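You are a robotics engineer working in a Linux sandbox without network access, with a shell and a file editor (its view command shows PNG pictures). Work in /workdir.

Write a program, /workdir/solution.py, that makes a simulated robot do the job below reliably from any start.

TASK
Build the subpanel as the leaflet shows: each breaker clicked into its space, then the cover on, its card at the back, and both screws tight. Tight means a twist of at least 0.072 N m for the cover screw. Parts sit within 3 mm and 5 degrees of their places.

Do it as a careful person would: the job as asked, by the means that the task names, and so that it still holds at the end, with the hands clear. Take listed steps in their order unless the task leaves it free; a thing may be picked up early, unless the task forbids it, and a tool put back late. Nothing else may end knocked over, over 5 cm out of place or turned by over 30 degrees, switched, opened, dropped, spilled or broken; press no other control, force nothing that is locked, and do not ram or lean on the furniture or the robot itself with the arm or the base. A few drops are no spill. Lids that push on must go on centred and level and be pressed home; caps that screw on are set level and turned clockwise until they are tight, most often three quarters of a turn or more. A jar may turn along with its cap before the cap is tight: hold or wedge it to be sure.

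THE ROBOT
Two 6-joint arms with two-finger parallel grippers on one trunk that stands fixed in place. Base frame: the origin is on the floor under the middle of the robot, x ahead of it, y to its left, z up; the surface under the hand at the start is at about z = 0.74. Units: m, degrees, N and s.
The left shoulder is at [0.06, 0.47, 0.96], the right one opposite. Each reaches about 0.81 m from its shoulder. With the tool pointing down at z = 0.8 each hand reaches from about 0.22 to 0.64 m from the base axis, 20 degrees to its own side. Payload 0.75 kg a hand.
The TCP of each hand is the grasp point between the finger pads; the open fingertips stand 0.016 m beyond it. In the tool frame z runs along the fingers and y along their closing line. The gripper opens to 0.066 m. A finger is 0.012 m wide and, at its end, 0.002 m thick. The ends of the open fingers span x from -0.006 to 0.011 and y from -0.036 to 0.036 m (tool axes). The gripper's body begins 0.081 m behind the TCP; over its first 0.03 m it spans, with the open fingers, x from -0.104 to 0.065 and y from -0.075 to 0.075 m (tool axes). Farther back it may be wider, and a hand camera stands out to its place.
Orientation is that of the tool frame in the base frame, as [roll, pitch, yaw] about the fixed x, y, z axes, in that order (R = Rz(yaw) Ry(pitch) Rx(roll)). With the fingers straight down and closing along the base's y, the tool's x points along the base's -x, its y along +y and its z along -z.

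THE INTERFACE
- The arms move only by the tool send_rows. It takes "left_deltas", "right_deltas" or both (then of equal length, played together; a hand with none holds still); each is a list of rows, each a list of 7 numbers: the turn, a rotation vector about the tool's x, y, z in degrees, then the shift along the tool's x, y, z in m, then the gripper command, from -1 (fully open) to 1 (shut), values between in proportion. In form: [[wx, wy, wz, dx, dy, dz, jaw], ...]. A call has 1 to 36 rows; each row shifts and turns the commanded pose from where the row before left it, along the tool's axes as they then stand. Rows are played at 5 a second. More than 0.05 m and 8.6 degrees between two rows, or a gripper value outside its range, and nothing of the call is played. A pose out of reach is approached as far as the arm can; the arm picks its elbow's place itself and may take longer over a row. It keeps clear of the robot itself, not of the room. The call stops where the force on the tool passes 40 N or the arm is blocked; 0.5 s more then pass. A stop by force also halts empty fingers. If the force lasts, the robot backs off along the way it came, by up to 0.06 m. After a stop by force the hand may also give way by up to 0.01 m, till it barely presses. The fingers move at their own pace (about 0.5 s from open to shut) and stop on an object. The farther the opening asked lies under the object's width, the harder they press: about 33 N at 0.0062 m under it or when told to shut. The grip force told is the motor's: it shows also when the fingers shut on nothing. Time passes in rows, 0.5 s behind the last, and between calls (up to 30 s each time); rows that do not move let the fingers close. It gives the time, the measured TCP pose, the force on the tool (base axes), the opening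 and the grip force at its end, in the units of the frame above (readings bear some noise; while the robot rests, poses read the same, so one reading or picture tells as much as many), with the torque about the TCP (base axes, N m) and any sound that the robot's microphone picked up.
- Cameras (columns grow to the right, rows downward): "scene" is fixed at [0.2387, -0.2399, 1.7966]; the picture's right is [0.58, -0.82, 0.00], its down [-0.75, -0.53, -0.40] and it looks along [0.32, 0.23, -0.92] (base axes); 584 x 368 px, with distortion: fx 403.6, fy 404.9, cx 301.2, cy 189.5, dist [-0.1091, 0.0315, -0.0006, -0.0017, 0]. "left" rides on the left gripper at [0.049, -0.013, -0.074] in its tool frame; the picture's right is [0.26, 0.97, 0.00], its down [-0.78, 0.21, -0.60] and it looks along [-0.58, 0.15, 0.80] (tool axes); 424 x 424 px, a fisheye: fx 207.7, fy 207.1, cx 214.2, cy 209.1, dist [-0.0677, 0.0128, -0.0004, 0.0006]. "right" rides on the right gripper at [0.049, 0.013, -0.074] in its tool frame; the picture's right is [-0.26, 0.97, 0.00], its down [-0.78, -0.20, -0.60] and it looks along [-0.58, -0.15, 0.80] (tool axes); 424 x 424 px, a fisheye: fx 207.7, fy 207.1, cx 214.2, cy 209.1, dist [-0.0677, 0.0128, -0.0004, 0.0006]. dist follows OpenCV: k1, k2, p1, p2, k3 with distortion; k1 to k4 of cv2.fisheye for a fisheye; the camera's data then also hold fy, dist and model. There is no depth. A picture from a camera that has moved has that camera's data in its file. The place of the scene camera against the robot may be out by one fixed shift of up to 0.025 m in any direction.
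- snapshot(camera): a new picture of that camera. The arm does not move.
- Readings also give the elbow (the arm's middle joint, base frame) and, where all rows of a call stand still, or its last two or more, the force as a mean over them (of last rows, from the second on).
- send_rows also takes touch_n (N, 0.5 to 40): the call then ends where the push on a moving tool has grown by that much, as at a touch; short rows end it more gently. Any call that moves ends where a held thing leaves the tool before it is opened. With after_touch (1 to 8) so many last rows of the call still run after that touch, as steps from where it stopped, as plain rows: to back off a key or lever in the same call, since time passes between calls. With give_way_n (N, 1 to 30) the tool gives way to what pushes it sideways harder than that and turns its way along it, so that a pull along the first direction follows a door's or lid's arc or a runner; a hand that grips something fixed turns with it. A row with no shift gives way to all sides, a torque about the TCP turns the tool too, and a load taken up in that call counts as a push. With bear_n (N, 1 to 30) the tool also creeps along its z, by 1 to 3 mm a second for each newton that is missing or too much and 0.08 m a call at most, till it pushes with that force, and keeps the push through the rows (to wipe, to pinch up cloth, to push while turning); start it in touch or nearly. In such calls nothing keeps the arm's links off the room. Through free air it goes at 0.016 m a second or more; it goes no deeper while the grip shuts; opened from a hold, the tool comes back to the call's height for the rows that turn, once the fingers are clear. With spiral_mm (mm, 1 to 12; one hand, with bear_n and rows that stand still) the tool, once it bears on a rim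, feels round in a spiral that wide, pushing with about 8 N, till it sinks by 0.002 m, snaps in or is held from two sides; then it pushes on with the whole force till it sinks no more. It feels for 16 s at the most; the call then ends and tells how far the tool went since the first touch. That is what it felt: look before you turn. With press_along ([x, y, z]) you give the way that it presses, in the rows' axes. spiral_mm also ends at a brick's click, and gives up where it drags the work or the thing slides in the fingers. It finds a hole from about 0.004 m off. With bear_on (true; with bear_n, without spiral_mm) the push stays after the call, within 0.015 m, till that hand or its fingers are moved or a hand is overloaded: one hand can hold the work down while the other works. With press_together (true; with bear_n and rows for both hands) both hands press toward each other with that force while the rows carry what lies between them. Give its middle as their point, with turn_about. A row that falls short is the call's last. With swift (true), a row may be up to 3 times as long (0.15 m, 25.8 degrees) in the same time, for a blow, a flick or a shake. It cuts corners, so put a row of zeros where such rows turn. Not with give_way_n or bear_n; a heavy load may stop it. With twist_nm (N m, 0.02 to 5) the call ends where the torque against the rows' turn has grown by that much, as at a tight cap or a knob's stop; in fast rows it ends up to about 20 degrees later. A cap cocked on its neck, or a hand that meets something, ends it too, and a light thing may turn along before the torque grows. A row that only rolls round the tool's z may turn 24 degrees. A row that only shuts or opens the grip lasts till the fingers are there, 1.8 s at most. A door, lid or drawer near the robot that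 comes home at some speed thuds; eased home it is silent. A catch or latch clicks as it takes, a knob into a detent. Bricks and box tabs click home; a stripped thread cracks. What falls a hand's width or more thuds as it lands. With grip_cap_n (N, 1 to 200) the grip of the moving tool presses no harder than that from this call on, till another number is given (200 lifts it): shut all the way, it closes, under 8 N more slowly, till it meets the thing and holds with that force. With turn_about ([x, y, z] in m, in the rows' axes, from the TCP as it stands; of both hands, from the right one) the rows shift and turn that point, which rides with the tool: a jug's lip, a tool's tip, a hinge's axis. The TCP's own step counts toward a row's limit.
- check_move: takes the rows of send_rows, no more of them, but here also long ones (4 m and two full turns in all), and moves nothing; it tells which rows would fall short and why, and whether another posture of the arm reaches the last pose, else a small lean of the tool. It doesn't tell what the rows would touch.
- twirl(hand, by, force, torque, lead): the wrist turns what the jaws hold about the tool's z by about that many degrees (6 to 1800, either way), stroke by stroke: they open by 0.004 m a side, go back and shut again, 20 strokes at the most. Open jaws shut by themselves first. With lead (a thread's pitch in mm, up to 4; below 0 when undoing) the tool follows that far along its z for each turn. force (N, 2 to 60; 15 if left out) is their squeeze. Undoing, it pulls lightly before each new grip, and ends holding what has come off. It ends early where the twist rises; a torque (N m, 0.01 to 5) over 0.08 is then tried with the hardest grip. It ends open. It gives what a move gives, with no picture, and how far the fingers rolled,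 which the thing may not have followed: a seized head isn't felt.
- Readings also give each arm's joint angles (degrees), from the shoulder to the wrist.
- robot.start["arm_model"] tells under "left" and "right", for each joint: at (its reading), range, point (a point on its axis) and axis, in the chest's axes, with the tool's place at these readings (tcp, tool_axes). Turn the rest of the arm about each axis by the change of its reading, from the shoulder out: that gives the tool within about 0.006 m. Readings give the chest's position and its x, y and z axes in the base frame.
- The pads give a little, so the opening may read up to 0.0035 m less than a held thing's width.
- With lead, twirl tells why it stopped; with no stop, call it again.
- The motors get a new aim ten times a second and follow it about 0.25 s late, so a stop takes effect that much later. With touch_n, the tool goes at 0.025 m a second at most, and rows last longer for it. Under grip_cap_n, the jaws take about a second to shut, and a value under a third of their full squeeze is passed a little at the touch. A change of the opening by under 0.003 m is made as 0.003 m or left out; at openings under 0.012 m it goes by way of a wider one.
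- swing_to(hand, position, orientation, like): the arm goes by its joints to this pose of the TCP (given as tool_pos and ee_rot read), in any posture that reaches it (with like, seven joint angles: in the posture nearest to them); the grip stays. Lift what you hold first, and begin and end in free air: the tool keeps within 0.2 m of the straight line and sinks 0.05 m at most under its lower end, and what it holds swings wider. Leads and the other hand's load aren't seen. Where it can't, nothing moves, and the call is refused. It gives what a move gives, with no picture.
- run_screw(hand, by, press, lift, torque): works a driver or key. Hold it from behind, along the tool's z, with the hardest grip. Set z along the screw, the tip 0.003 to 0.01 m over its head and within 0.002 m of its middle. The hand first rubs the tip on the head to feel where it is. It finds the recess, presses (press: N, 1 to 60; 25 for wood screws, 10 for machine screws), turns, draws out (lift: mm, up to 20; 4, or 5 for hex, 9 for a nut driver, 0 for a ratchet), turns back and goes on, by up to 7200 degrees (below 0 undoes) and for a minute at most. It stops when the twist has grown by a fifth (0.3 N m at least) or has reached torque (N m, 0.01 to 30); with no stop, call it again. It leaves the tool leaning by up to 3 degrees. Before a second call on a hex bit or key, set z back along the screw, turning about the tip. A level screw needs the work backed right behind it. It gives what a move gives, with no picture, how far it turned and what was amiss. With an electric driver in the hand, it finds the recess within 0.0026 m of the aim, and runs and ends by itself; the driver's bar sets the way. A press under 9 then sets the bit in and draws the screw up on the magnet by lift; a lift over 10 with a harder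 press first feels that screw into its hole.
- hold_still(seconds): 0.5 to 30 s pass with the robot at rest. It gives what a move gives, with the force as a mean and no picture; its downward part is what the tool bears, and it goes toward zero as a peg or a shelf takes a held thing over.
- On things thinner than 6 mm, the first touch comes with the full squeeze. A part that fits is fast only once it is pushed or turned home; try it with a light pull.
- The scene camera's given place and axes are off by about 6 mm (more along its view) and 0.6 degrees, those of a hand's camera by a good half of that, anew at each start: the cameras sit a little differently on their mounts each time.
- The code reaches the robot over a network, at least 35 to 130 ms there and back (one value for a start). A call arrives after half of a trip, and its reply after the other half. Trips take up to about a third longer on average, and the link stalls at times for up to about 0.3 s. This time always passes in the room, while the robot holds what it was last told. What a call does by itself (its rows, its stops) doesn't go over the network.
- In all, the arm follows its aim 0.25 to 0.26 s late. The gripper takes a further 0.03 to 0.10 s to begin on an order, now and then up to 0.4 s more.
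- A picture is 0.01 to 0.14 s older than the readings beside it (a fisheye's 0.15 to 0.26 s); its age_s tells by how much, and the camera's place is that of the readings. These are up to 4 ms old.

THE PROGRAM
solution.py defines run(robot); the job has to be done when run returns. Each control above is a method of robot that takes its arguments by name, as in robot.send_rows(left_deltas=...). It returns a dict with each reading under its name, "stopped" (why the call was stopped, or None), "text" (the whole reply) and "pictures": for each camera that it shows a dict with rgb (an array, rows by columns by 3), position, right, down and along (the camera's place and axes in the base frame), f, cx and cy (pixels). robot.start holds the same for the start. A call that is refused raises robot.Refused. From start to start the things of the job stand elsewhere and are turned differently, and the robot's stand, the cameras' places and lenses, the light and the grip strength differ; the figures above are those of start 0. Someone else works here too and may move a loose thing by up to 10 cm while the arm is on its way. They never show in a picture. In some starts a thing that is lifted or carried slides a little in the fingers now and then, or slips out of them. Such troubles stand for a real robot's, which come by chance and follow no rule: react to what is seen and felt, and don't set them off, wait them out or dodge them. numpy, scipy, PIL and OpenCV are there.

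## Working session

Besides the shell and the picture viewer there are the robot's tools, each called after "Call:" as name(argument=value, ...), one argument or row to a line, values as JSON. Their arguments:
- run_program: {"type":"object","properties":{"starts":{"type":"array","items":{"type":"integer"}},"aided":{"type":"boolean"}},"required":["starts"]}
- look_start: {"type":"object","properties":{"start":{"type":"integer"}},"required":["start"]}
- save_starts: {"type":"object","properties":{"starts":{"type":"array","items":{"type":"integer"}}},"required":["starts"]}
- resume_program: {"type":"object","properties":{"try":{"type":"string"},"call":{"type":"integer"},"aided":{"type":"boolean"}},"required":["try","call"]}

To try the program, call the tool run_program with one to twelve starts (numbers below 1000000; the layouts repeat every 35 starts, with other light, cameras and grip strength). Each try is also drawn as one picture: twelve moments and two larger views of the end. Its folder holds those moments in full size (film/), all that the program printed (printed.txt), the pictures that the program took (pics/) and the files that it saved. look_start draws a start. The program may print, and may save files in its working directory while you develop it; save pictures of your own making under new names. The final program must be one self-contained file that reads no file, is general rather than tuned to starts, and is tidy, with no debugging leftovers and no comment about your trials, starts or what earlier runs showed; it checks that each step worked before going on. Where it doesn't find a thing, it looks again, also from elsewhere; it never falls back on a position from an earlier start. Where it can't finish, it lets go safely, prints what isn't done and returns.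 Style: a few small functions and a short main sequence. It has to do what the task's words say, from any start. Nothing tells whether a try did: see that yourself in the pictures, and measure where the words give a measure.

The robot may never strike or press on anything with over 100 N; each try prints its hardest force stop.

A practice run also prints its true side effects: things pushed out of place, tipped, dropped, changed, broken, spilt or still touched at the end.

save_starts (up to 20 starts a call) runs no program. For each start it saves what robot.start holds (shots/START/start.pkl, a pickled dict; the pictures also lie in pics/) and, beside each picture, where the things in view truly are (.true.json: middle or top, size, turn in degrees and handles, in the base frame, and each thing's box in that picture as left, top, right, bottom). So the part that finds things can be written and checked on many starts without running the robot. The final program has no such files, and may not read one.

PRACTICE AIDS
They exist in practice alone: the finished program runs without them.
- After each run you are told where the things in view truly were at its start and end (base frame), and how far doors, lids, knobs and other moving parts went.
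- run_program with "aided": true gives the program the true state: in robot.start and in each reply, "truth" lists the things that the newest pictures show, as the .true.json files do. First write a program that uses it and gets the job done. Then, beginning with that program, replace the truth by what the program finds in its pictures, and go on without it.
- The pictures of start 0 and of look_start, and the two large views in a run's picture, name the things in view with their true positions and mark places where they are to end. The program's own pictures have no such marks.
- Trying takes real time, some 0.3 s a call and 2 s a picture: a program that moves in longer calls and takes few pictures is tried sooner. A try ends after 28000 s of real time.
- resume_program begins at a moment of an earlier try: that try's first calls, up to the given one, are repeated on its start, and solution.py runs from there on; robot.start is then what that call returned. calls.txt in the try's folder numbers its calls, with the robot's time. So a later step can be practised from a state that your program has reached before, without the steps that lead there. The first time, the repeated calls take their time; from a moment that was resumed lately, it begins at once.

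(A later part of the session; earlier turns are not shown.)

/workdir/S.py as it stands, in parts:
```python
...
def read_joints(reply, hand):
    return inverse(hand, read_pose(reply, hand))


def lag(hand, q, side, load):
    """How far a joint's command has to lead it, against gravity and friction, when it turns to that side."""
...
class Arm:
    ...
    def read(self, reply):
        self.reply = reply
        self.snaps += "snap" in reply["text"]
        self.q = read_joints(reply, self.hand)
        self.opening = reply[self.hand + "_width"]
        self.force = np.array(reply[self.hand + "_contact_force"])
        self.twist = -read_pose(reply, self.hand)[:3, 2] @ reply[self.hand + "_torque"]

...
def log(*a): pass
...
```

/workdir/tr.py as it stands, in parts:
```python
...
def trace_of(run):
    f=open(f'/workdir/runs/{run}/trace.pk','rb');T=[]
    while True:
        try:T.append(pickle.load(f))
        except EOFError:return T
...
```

```bash
cd /workdir; cat > t_f.py <<'E'
import glob,re,numpy as np
for r in sorted(glob.glob('runs/049_*')):
    L=open(r+'/log.txt').read().split('\n');out=[]
    for l in L:
        if '  feel' in l: F=[(*map(float,t.rstrip('*').split(',')),t[-1]=='*') for t in l.split('feel ')[1].split(' [')[0].split()]
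        if 'TRIAL' in l:
            off=np.array(re.findall(r'off \[([^\]]*)\]',l)[0].split(),float);F=np.array(F)
            if F[-1,2]>3: continue
            k=np.flatnonzero(F[:,3]);w=l.split()
            if len(k)==0: i=np.argmin(abs(F[:,2]+3));s='DIRECT'
            else: i=k[0];s='stall %.1f'%F[i,2]
            lv=[]
            for a,b in zip(F[:-1],F[1:]):
                if a[3] and b[2]<a[2]-.6: lv.append('@%.1f,%.1f->%.1f'%(a[0]+off[0],a[1]+off[1],b[2]))
            out.append('   %s %s t%s (%.1f,%.1f) %s %s end x%.1f z%.1f %s'%(w[3],w[4],l.split('tilt ')[1][0],F[i,0]+off[0],F[i,1]+off[1],s,' '.join(lv),F[-1,0]+off[0],F[-1,2],l.split('true tilt ')[1][:4]))
    if out: print(r);print('\n'.join(out))
E
python3 t_f.py
```

```text
runs/049_start100
   -1 2 t0 (-3.8,1.2) stall 0.4 @-3.8,1.2->-1.6 end x-2.2 z-1.6 [3] 
   -1 6 t0 (-1.8,0.7) DIRECT  end x-1.2 z-9.0 [1] 
   1 1 t0 (-1.6,-1.8) stall -0.1 @-1.6,-1.8->-2.5 @-1.3,-1.4->-4.3 @-1.2,-2.0->-5.5 @-0.8,-1.6->-8.0 @-1.2,-1.5->-9.2 end x-1.1 z-9.2 [2] 
   1 2 t0 (-1.3,-0.4) stall -2.8 @-1.3,-0.4->-4.2 @-1.5,-0.9->-8.0 @-1.6,-0.6->-9.6 end x-1.1 z-9.6 [2] 
   1 3 t4 (-2.3,-1.2) DIRECT  end x-1.5 z-8.8 [2] 
   1 4 t0 (-1.4,2.3) stall 0.3  end x1.2 z-0.1 [4] 
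   1 5 t0 (-2.2,-2.1) stall -2.5 @-2.2,-2.1->-4.4 @-1.7,-1.9->-6.2 @-1.4,-1.9->-8.3 end x-1.7 z-8.5 [3] 
runs/049_start41
   -1 0 t0 (-2.3,-0.2) stall -0.4  end x-1.1 z-0.4 [2] 
   -1 1 t0 (0.5,0.6) stall -3.2 @0.5,0.6->-5.4 end x0.9 z-9.6 [1] 
   -1 2 t0 (-0.3,-0.5) stall 1.3 @-0.3,-0.5->0.4 @0.0,-0.2->-0.6 end x1.5 z-0.5 [13]
   -1 4 t4 (-2.3,0.7) DIRECT  end x-2.2 z-8.8 [7] 
   -1 5 t4 (-3.8,0.4) stall -3.6 @-3.8,0.4->-6.5 @-3.6,0.0->-9.9 end x-2.0 z-9.9 [8] 
   -1 6 t0 (-2.7,0.7) stall 2.2 @-2.7,0.7->0.4 @-1.2,-0.4->-2.4 end x-0.6 z-3.6 [14]
   -1 7 t0 (-3.2,-2.1) stall -0.7 @-2.5,-1.9->-2.2 end x-2.5 z-3.8 [13]
   -1 8 t4 (-1.9,-0.6) stall -2.7  end x-1.0 z-2.9 [6] 
runs/049_start47
   -1 0 t0 (-3.4,0.1) stall -1.4 @-4.0,-0.8->-3.4 end x-2.6 z-7.2 [9] 
   -1 1 t4 (-0.5,-0.2) stall -6.8 @-0.2,-0.5->-8.4 @0.5,-0.3->-9.1 end x0.9 z-9.1 [32]
runs/049_start54
   -1 0 t0 (-2.6,0.0) stall -2.6  end x-0.7 z-3.2 [2] 
   -1 1 t4 (-1.1,-0.2) stall -3.3 @0.2,-0.1->-6.6 end x1.4 z-10.0 [9] 
   -1 2 t0 (-2.0,0.5) stall -3.5  end x0.1 z-3.7 [7] 
   -1 3 t0 (-3.2,0.7) stall -3.9  end x-0.2 z-4.2 [16]
   -1 4 t0 (-3.4,-1.1) stall -4.3  end x-0.4 z-5.4 [26]
   1 0 t4 (-1.7,-0.6) stall -0.2 @0.2,-1.6->-1.2 @-0.3,-1.3->-3.2 @-0.2,-0.9->-4.2 @0.1,-0.9->-5.8 @-0.1,-0.4->-7.3 end x-0.1 z-7.3 [3] 
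   1 1 t4 (-2.3,-0.2) stall 0.2 @-2.3,-0.2->-1.6 @-2.6,0.1->-3.4 end x-2.2 z-3.7 [18]
   1 2 t0 (-3.8,-1.5) stall 2.4 @-3.8,-1.5->-1.0 end x-1.8 z-3.3 [32]
runs/049_start55
   -1 2 t4 (-3.2,1.0) stall -0.5 @-3.2,0.9->-3.6 @-1.5,0.4->-7.0 end x-1.1 z-7.4 [8] 
   -1 4 t4 (0.4,0.3) stall -5.6  end x2.4 z-6.4 [11]
   -1 5 t0 (-1.3,-0.7) stall -6.0  end x-0.9 z-6.1 [8] 
   1 0 t0 (-2.5,-0.7) stall -0.9 @-0.5,-1.9->-2.8 @-0.5,-0.8->-3.6 @0.4,-0.5->-5.0 @0.7,-0.1->-7.1 @0.3,-0.2->-8.3 @0.7,-0.3->-9.4 end x0.1 z-9.4 [5] 
runs/049_start79
   -1 0 t4 (-2.1,0.0) stall -1.1  end x-1.9 z-1.4 [4] 
   -1 1 t4 (-1.6,-0.1) stall -1.3 @-0.6,0.2->-4.4 @-0.7,1.3->-6.8 @-0.1,1.8->-8.5 end x0.2 z-8.5 [4] 
   -1 2 t0 (-0.9,0.2) stall -1.5 @-0.9,0.2->-3.7 @-0.1,0.9->-7.4 end x0.3 z-9.9 [1] 
   -1 3 t4 (-2.0,1.2) stall -1.7 @-1.2,1.3->-3.8 end x-0.5 z-3.8 [5] 
   -1 4 t0 (-3.2,1.4) stall -1.9  end x-3.4 z-1.9 [0] 
   -1 5 t4 (-1.0,0.1) stall -1.7 @-0.6,0.4->-4.1 @0.8,0.8->-7.5 end x1.7 z-9.6 [4] 
runs/049_start84
   -1 0 t4 (-0.8,0.5) stall -3.2 @-0.8,0.5->-5.8 end x-0.3 z-9.2 [3] 
   -1 1 t4 (-0.9,1.0) stall 1.3 @-0.9,1.0->0.2 @-0.1,0.9->-1.2 @0.2,1.2->-4.4 @0.0,0.8->-5.5 @0.4,0.7->-6.5 @0.6,1.0->-8.0 end x0.7 z-7.9 [2] 
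   -1 3 t0 (-0.6,0.2) stall -5.8 @-0.6,0.2->-8.4 end x-0.8 z-8.9 [10]
   -1 4 t0 (-2.1,0.1) stall -8.1  end x-1.5 z-8.7 [12]
   -1 6 t4 (-1.8,0.6) stall -8.1 @-1.8,0.6->-10.5 end x-1.2 z-10.5 [7] 
   1 0 t0 (-1.5,-0.5) stall 0.8 @-1.5,-0.5->-2.6 end x-0.1 z-12.1 [1] 
runs/049_start86
   -1 0 t0 (-1.4,0.7) stall -0.1  end x-1.2 z-0.2 [1] 
   -1 3 t0 (-2.4,1.4) stall -0.2 @-2.1,1.8->-3.8 end x-0.6 z-3.4 [] 0
runs/049_start87
   -1 0 t0 (-3.1,0.3) stall -2.1  end x-1.7 z-2.1 [1] 
   -1 1 t0 (-0.8,-0.2) stall -2.3 @-0.7,0.0->-3.3 @-0.4,0.3->-6.0 @-0.3,0.1->-8.2 end x0.5 z-9.0 [2] 
   -1 2 t0 (-2.3,0.2) stall -2.3  end x-0.5 z-2.6 [3] 
   -1 3 t0 (-1.3,0.5) stall -2.6  end x-0.3 z-2.8 [4] 
   -1 5 t4 (-2.4,0.6) stall -2.1 @-2.4,0.6->-2.8 end x-0.2 z-3.1 [10]
   -1 7 t4 (-4.0,-0.6) stall 2.2 @-4.0,-0.6->-0.0 end x-1.1 z-2.9 [12]
```

```bash
cd /workdir; cat tr.py; cat > t_f.py <<'E'
import glob,re,sys
from tr import *
for s in (100,41,47,54,55,79,84,86,87):
    r=f'049_start{s}';T=trace_of(r);L=open(f'runs/{r}/log.txt').read().split('\n')
    rows=[]
    for l in L:
        if '  feel' in l:
            F=[(*map(float,t.rstrip('*').split(',')),t[-1]=='*') for t in l.split('feel ')[1].split(' [')[0].split()]
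            n=int(l.split()[0][1:]);n0=n-len(F)+1
            for k in range(1,len(F)):
                if F[k][2]>1.5:
                    q0,q1=(read_joints(T[n0+k-1+d-0-1+0][3],'right') if 'right_tool_pos' in T[n0+k-2+d][3] else None for d in (0,1))
                    if q0 is None or q1 is None: continue
                    c=dict(T[n0+k][4])['right']
                    rows.append((q1-q0,c-q1,lag('right',q1,np.sign(q1-q0),0)))
    D,C,M=map(np.array,zip(*rows));out=[]
    for j in (1,3,4):
        for sg in (1,-1):
            m=sg*D[:,j]>.06
            if m.sum()>2: out.append('q%d%+d: %.2f±%.2f (%.2f)'%(j+1,sg,C[m,j].mean(),C[m,j].std(),M[m,j].mean()))
    print(s,*out)
E
export OMP_NUM_THREADS=1; python3 t_f.py
```

```text
from S import *
import pickle,re,glob
np.set_printoptions(precision=3,suppress=True,linewidth=200)
def trace_of(run):
    f=open(f'/workdir/runs/{run}/trace.pk','rb');T=[]
    while True:
        try:T.append(pickle.load(f))
        except EOFError:return T
def rows_frames(e):
    n,k,a,r,cmd=e
    hand='left' if 'left_deltas' in a else 'right'
    if not cmd: return hand,None
    M=forward(hand,dict(cmd)[hand]);F=[]
    for row in a[hand+'_deltas']:
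        M=M@frame(turn(row[:3]),row[3:6]);F.append(M)
    return hand,F
100 q2+1: -0.25±0.34 (-0.14) q2-1: -1.69±0.60 (-2.44) q4+1: 0.21±0.20 (0.26) q4-1: 0.10±0.26 (-0.26) q5+1: 0.13±0.12 (0.28) q5-1: 0.07±0.21 (-0.28)
41 q2+1: -0.92±0.35 (-0.11) q4+1: -0.48±0.12 (0.26) q4-1: -0.57±0.16 (-0.26) q5+1: -0.25±0.46 (0.28) q5-1: -0.47±0.42 (-0.28)
47 q2+1: -0.52±0.13 (-0.12) q4+1: 0.04±0.27 (0.26) q4-1: -1.06±1.12 (-0.26) q5+1: 0.03±0.33 (0.28) q5-1: -0.25±0.67 (-0.28)
54 q2+1: -1.11±0.76 (-0.13) q4+1: 0.49±0.44 (0.26) q4-1: 0.57±0.43 (-0.26) q5+1: -0.58±0.26 (0.28) q5-1: -0.53±0.54 (-0.28)
55 q2+1: -0.99±0.58 (-0.14) q4+1: 0.11±0.13 (0.26) q4-1: 0.04±0.11 (-0.26) q5+1: -0.88±0.48 (0.28) q5-1: -0.74±0.68 (-0.28)
79 q2+1: -1.72±0.62 (-0.10) q4+1: 0.29±0.11 (0.26) q4-1: 0.22±0.11 (-0.26) q5+1: -0.67±0.39 (0.28) q5-1: -0.28±0.75 (-0.28)
84 q2+1: -0.66±0.26 (-0.12) q2-1: -2.50±0.39 (-2.44) q4+1: 0.26±0.22 (0.26) q4-1: 0.08±0.21 (-0.26) q5+1: -0.23±0.31 (0.28) q5-1: -0.22±0.32 (-0.28)
86 q2+1: -0.90±0.21 (-0.14) q2-1: -1.14±1.39 (-2.32) q4+1: -0.07±0.29 (0.26) q4-1: -0.51±1.02 (-0.26) q5+1: -0.61±0.42 (0.28) q5-1: -0.67±0.28 (-0.28)
87 q2+1: -0.87±0.52 (-0.11) q4+1: 0.49±0.18 (0.26) q4-1: 0.39±0.10 (-0.26) q5+1: -0.52±0.36 (0.28) q5-1: -0.72±0.40 (-0.28)
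```

```bash
cd /workdir && wc -l src/*.py
```

```text
   194 src/a_geom.py
   191 src/b_arm.py
   113 src/c_calib.py
   158 src/d_shapes.py
    84 src/e_fit.py
   264 src/f_find.py
    92 src/f_hunt.py
   204 src/g_plan.py
   302 src/h_act.py
   204 src/i_arrange.py
    76 src/j_breakers.py
   134 src/k_cover.py
   131 src/l_screws.py
   232 src/m_driver.py
    18 src/n_main.py
     7 src/z_dev.py
  2404 total
```

```bash
cd /workdir && cat src/a_geom.py src/b_arm.py
```

```text
import collections
import contextlib
import copy
import functools
import itertools

import cv2
import numpy as np
from scipy.spatial import ConvexHull
from scipy.spatial.transform import Rotation

inv, norm = np.linalg.inv, np.linalg.norm
X, Y, Z = np.eye(3)
BENCH = 0.74
HANDS = ("left", "right")


# ---------------------------------------------------------------- frames

def rot(axis, degrees):
    x, y, z = axis
    c, s = np.cos(np.radians(degrees)), np.sin(np.radians(degrees))
    cross = np.array([[0, -z, y], [z, 0, -x], [-y, x, 0]])
    return np.eye(3) + s * cross + (1 - c) * cross @ cross


def turn(vector):
    """The rotation for a rotation vector in degrees."""
    angle = norm(vector)
    return rot(np.asarray(vector) / angle, angle) if angle > 1e-9 else np.eye(3)


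def rotvec(R):
    return Rotation.from_matrix(R[:3, :3]).as_rotvec(degrees=True)


def frame(R=np.eye(3), p=(0, 0, 0)):
    M = np.eye(4)
    M[:3, :3], M[:3, 3] = R, p
    return M


def shift(x, y, z):
    return frame(p=(x, y, z))


def apply(M, points):
    return np.asarray(points) @ M[:3, :3].T + M[:3, 3]


def unit(v):
    return v / norm(v, axis=-1, keepdims=True)


def wrap(degrees):
    return (degrees + 180) % 360 - 180


def heading(v):
    return np.degrees(np.arctan2(v[1], v[0]))


def gap(A, B):
    """Shift (m) and turn (degrees) that take frame A to frame B, in base axes."""
    return np.r_[B[:3, 3] - A[:3, 3], rotvec(B[:3, :3] @ A[:3, :3].T)]


def lifted(M, height):
    return shift(0, 0, height) @ M


def levelled(M, height):
    return frame(rot(Z, heading(M[:3, 0])), [*M[:2, 3], height])


def nudged(M, step):
    return frame(turn(step[3:]) @ M[:3, :3], M[:3, 3] + step[:3])


# ---------------------------------------------------------------- arm kinematics

SHOULDER = {"left": np.array([0.06, 0.47, 0.96]), "right": np.array([0.06, -0.47, 0.96])}
UPPER, FORE, WRIST = np.array([0.0595, 0, 0.3]), 0.3, 0.1997
DOWN = np.diag([-1.0, 1.0, -1.0])


def links(hand, q):
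    """Elbow, wrist and tool frame for six joint angles."""
    R = rot(Z, q[0]) @ rot(Y, q[1])
    elbow = SHOULDER[hand] + R @ UPPER
    R = R @ rot(Y, q[2])
    wrist = elbow + FORE * R[:, 2]
    R = R @ rot(Z, q[3]) @ rot(Y, q[4]) @ rot(Z, q[5])
    return elbow, wrist, frame(R, wrist + WRIST * R[:, 2])


def forward(hand, q):
    return links(hand, q)[2]


def stretch(hand, M):
    return norm(M[:3, 3] - WRIST * M[:3, 2] - SHOULDER[hand])


def inverse(hand, M):
    """Joint angles for a tool frame, elbow up and wrist bent downward."""
    w = M[:3, 3] - WRIST * M[:3, 2] - SHOULDER[hand]
    upper, offset = norm(UPPER), np.arctan2(UPPER[0], UPPER[2])
    bend = np.arccos(np.clip((w @ w - upper ** 2 - FORE ** 2) / (2 * upper * FORE), -1, 1))
    lift = np.arctan2(norm(w[:2]), w[2]) - np.arctan2(FORE * np.sin(bend), upper + FORE * np.cos(bend))
    q = np.array([heading(w), np.degrees(lift - offset), np.degrees(bend + offset)])
    R = (rot(Z, q[0]) @ rot(Y, q[1] + q[2])).T @ M[:3, :3]
    return np.r_[q, heading(R[:, 2]), np.degrees(np.arccos(np.clip(R[2, 2], -1, 1))),
                 heading([-R[2, 0], R[2, 1]])]


def pointing(hand, p, lean=0, side=0, roll=0):
    """A tool frame at p that points down, leaning away from the shoulder and sideways."""
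    away = heading(np.asarray(p) - SHOULDER[hand])
    return frame(rot(Z, away) @ rot(Y, -lean) @ rot(X, side) @ DOWN @ rot(Z, roll), p)


# ---------------------------------------------------------------- pictures

class View:
    """A hand camera's picture with the camera's frame (x right, y down, z along the view)."""

    def __init__(self, picture, hand, q, opening):
        self.rgb, self.hand, self.q, self.opening = picture["rgb"], hand, q, opening
        self.focal = np.array([picture["f"], picture["fy"]])
        self.centre = np.array([picture["cx"], picture["cy"]])
        self.dist = picture["dist"]
        self.camera = self.tool = None

    def tones(self):
        """The picture's tones, balanced so that its wood looks as usual."""
        wood = self.rgb[wooden(self.rgb)]
        usual = wood[wood.sum(1) >= np.median(wood.sum(1))] if len(wood) > 2000 else [PAINTS["wood"]]
        return tone(self.rgb * (PAINTS["wood"] / np.median(usual, axis=0)))

    def clear(self):
        """Where the picture shows the room and not the hand."""
        rays = self.rays(np.stack(np.meshgrid(*[np.arange(1.5, n, 4) for n in self.rgb.shape[1::-1]]), -1))
        clear = trace(self, rays.reshape(-1, 3), [])[1].reshape(rays.shape[:2]) != HIDDEN
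        return cv2.resize(cv2.erode(clear.astype(np.uint8), np.ones((3, 3))), self.rgb.shape[1::-1])

    def metal(self):
        """How much less warm than the wood around it each pixel is, from 0 to 1."""
        rgb = cv2.GaussianBlur(self.rgb, (0, 0), 0.6).astype(np.float32)
        warmth = (rgb[..., 0] - rgb[..., 2]) / (rgb.sum(-1) + 10)
        usual = cv2.medianBlur(np.uint8(np.clip(warmth * 500, 10, 255)), 41) / 500
        return np.float32(np.clip((0.85 - warmth / usual) / 0.5, 0, 1))

    def bent(self, angle):
        k, a2 = self.dist, angle * angle
        return 1 + a2 * (k[0] + a2 * (k[1] + a2 * (k[2] + a2 * k[3])))

    def pixels(self, points):
        c = (points - self.camera[:3, 3]) @ self.camera[:3, :3]
        r = np.hypot(c[..., 0], c[..., 1]) + 1e-12
        angle = np.arctan2(r, c[..., 2])
        scale = angle * self.bent(np.minimum(angle, 1.5)) / r
        return c[..., :2] * scale[..., None] * self.focal + self.centre

    def rays(self, pixels):
        xy = (pixels - self.centre) / self.focal
        r = angle = norm(xy, axis=-1, keepdims=True) + 1e-12
        for _ in range(8):
            angle = r / self.bent(angle)
        return np.concatenate([xy / r * np.sin(angle), np.cos(angle)], -1) @ self.camera[:3, :3].T

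    def on_plane(self, pixels, height):
        d = self.rays(pixels)
        return self.camera[:3, 3] + d * (height - self.camera[2, 3]) / np.minimum(d[..., 2:], -1e-3)


def camera_frame(picture):
    axes = np.array([picture["right"], picture["down"], picture["along"]]).T
    return frame(Rotation.from_matrix(axes).as_matrix(), picture["position"])


def sample(image, pixels, method=cv2.INTER_LINEAR):
    uv = np.asarray(pixels, np.float32)
    values = cv2.remap(image, uv.reshape(-1, uv.shape[-2] if uv.ndim > 2 else 1, 2), None, method)
    return values.reshape(uv.shape[:-1] + image.shape[2:])


def grid(x0, x1, y0, y1, cell, height=BENCH):
    x, y = np.meshgrid(np.arange(x0, x1, cell), np.arange(y0, y1, cell), indexing="ij")
    return np.stack([x, y, np.full_like(x, height)], -1)



# ---------------------------------------------------------------- arm control

OPEN = 0.066
POSE_WEIGHT = np.array([1000, 1000, 700, 0.5, 0.5, 0.6])
LIFT, ROLL = np.eye(6)[[1, 5]]
JOINT_SETS = np.array(list(itertools.product((0.0, 1.0), repeat=6)))[1:]
COMPLIANCE = np.array([0.3, 0.16, 0.14, 1.0, 1.0, 1.0])
JOINT_JUMP = np.array([0.06, 0.12, 0.14, 0.17, 0.25, 0.2])


def read_pose(reply, hand):
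    angles = Rotation.from_euler("xyz", reply[hand + "_ee_rot"], degrees=True)
    return frame(angles.as_matrix(), reply[hand + "_tool_pos"])


def read_joints(reply, hand):
    return inverse(hand, read_pose(reply, hand))


def lag(hand, q, side, load):
    """How far a joint's command has to lead it, against gravity and friction, when it turns to that side."""
    elbow, wrist, tool = links(hand, q)
    out = rot(Z, q[0])[:, 0]
    masses = np.array([0.3 * SHOULDER[hand] + 0.7 * elbow, 0.45 * elbow + 0.55 * wrist,
                       wrist + 0.075 * tool[:3, 2]]) @ out
    shoulder = np.array([7.5, 7.5, 7.5 + 2 * load]) @ (masses - SHOULDER[hand] @ out)
    forearm = 7.5 * np.sum(masses[1:] - elbow @ out)
    sag = np.array([0, -0.18 * shoulder, -0.12 * forearm, 0, 0, 0])
    return sag + side * np.array([0.2, 0.54 + 0.085 * abs(shoulder), 0.48, 0.26, 0.28, 0.24])


def between(A, B, step=0.01, degrees=3):
    """Frames on the straight way from A to B."""
    way = gap(A, B)
    count = int(max(norm(way[:3]) / step, norm(way[3:]) / degrees)) + 1
    return [nudged(A, way * k / count) for k in range(1, count + 1)]


class Arm:
    """One arm: `tool` is its true tool frame, `q` its joints as read and `command` what its motors were told."""

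    def __init__(self, robot, hand):
        self.robot, self.hand, self.jaw, self.load, self.snaps, self.holding = robot, hand, -1.0, 0.0, 0, None
        self.mount = inv(read_pose(robot.start, hand)) @ camera_frame(robot.start["pictures"][hand])
        self.error, self.bias, self.side = np.zeros(12), np.zeros(6), np.ones(6)
        self.read(robot.start)
        self.command, self.unsure, self.parked, self.blocked = self.q, True, False, []
        self.carried, self.swivelled = (), False

    def read(self, reply):
        self.reply = reply
        self.snaps += "snap" in reply["text"]
        self.q = read_joints(reply, self.hand)
        self.opening = reply[self.hand + "_width"]
        self.force = np.array(reply[self.hand + "_contact_force"])
        self.twist = -read_pose(reply, self.hand)[:3, 2] @ reply[self.hand + "_torque"]

    @property
    def tool(self):
        return forward(self.hand, self.q + self.error[:6])

    def joints_for(self, M):
        return inverse(self.hand, M) - self.error[:6]

    def sync(self):
        """Sets the command outright, after a call that has changed it by an unknown amount."""
        self.command, self.unsure = self.q + lag(self.hand, self.q, self.side, self.load) + self.bias, False
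        M = forward(self.hand, self.command)
        angles = Rotation.from_matrix(M[:3, :3]).as_euler("xyz", degrees=True)
        mirror = [-1, 1, 1, 1, -1, 1, -1] if self.hand == "left" else 1
        with contextlib.suppress(self.robot.Refused):
            self.read(self.robot.swing_to(hand=self.hand, position=M[:3, 3].tolist(), orientation=angles.tolist(),
                                          like=(np.insert(self.command, 2, 0) * mirror).tolist()))

    def send(self, commands, **options):
        """Plays joint commands as rows; False if the call was stopped."""
        rows, last = [], forward(self.hand, self.command)
        for q in commands:
            for M in between(last, forward(self.hand, q), 0.048, 8.4):
                step, last = inv(last) @ M, M
                rows.append((np.r_[rotvec(step), step[:3, 3], self.jaw].tolist(), M))
        for first in range(0, len(rows), 36):
            steps, frames = zip(*rows[first:first + 36])
            try:
                self.read(self.robot.send_rows(**{self.hand + "_deltas": list(steps)}, **options))
            except self.robot.Refused as refusal:
                log("REFUSED", refusal)
                return False
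            self.command = inverse(self.hand, frames[-1])
            if self.reply["stopped"] or "out of reach" in self.reply["text"]:
                self.command = self.q + lag(self.hand, self.q, self.side, self.load) + self.bias
                self.unsure = True
                return False
        return True

    def follow(self, path, extra=0.0, free=True, **options):
        """Takes the joints along a path. In free air it also learns what is left of their lag."""
        commands, at, run = [self.command], self.q.copy(), np.zeros(6)
        for q in path:
            moving = abs(q - at) > 0.04
            side = np.where(moving, np.sign(q - at), self.side)
            run = run * (side == self.side) + moving * abs(q - at)
            at, self.side = np.where(moving, q, at), side
            commands.append(np.where(moving, q + lag(self.hand, q, side, self.load) + self.bias + extra, commands[-1]))
        done = self.send(commands[1:] + commands[-1:] * 2, **options)
        if done and free:
            self.bias += np.where(run > 0.5, 0.45, 0) * np.clip(at - self.q, -1, 1)
        return done

    def line(self, M, step=0.01, **options):
        """Goes straight to a tool frame. A long roll comes first, since its shorter way may lead past the wrist's end."""
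        spin = self.joints_for(M)[5] - self.q[5]
        if abs(spin) > 120:
            self.follow([self.q + ROLL * angle for angle in np.linspace(0, spin, 9)[1:]])
        return self.follow([self.joints_for(F) for F in between(self.tool, M, step, 300 * step)], **options)

    def jacobian(self, point=np.eye(4)):
        """The shift (m) and turn of a point on the tool for a degree of each joint."""
        moved = [forward(self.hand, self.q + self.error[:6] + step) for step in np.eye(6) * 0.01]
        return np.array([gap(self.tool @ point, M @ point) for M in moved]).T * 100

    def dip(self, way, slack=0.0, point=np.eye(4)):
        """Raises or lowers a point on the tool with the shoulder alone; gives by how much that joint fell short."""
        goal = self.q + LIFT * way / self.jacobian(point)[2, 1]
        self.follow(np.linspace(self.q, goal, 3)[1:], slack, free=False)
        return slack + LIFT * (goal - self.q)

    def above(self, M, height, point=np.eye(4)):
        """The tool frame at some height from which the shoulder alone leads down to M."""
        way = self.jacobian(point)[:3, 1]
        return shift(*height * way / way[2]) @ M

    def aim(self, M, heights, point, weight):
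        """Comes down by these heights on a way that the shoulder alone will take on to M; gives that joint's slack."""
        for _ in range(3):
            self.line(self.above(M, heights[0], point), 0.006)
            slack, way = 0.0, self.jacobian(point)[:, 1]
            for height in heights[1:]:
                slack = self.dip(height + gap(self.tool @ point, M @ point)[2], slack, point)
            aside = np.diag(weight) @ (np.eye(6) - np.outer(way / way[2], np.eye(6)[2]))
            self.settle(M, 0.6, 8, point, aside, JOINT_SETS[JOINT_SETS[:, 1] == 0])
            log("aimed", (aside @ gap(M @ point, self.tool @ point)).round(1), round(1000 * gap(M @ point, self.tool @ point)[2], 1), slack[1].round(2))
            if norm(aside[:2] @ gap(M @ point, self.tool @ point)) < 1.1:
                break
        return slack

    def press(self, path, force):
        """Aims at tool frames one after the other while it leans on with a force."""
        torque, commands, last = np.degrees(force @ self.jacobian()[:3]), [], self.q
        for M in path:
            q = self.joints_for(M)
            side = np.where(abs(q - last) > 0.1, np.sign(q - last), np.clip(torque, -1, 1))
            commands.append(q + lag(self.hand, q, side, self.load) + self.bias + COMPLIANCE * torque)
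            last = q
        return self.send(commands + commands[-1:] * 2)

    def settle(self, M, within=0.8, tries=8, point=np.eye(4), weight=np.diag(POSE_WEIGHT), sets=JOINT_SETS):
        """Brings the tool to within so many mm of a frame, turning as few of the sticky joints as will do."""
        extra = np.zeros(6)
        for _ in range(tries):
            miss = weight @ gap(self.tool @ point, M @ point)
            if norm(miss[:2]) < within and abs(miss[2]) < 1.5 * within and norm(miss[3:]) < max(0.8, within / 2):
                break
            J = weight @ self.jacobian(point)
            steps = np.linalg.pinv(J * sets[:, None, :]) @ miss
            cost = ((steps @ J.T - miss) ** 2).sum(1) + sets @ (JOINT_JUMP * norm(J, axis=0)) ** 2
            goal = self.q + steps[cost.argmin()]
            self.follow([goal], extra, free=False)
            extra += 0.6 * (goal - self.q) * sets[cost.argmin()]
        return norm(gap(self.tool, M)[:3]) * 1000

    def grip(self, opening, **options):
        self.jaw = 1 - 2 * opening / OPEN
        self.send([self.command] * 2, **options)
        return self.opening

    def picture(self):
        return self.robot.snapshot(camera=self.hand)["pictures"][self.hand]

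    def view(self, picture):
        view = View(picture, self.hand, inverse(self.hand, camera_frame(picture) @ inv(self.mount)), self.opening)
        posed(view, self.mount, self.error)
        return view

    def rest(self):
        self.send([self.command] * 3)

    def look(self):
        return self.view(self.picture())
```

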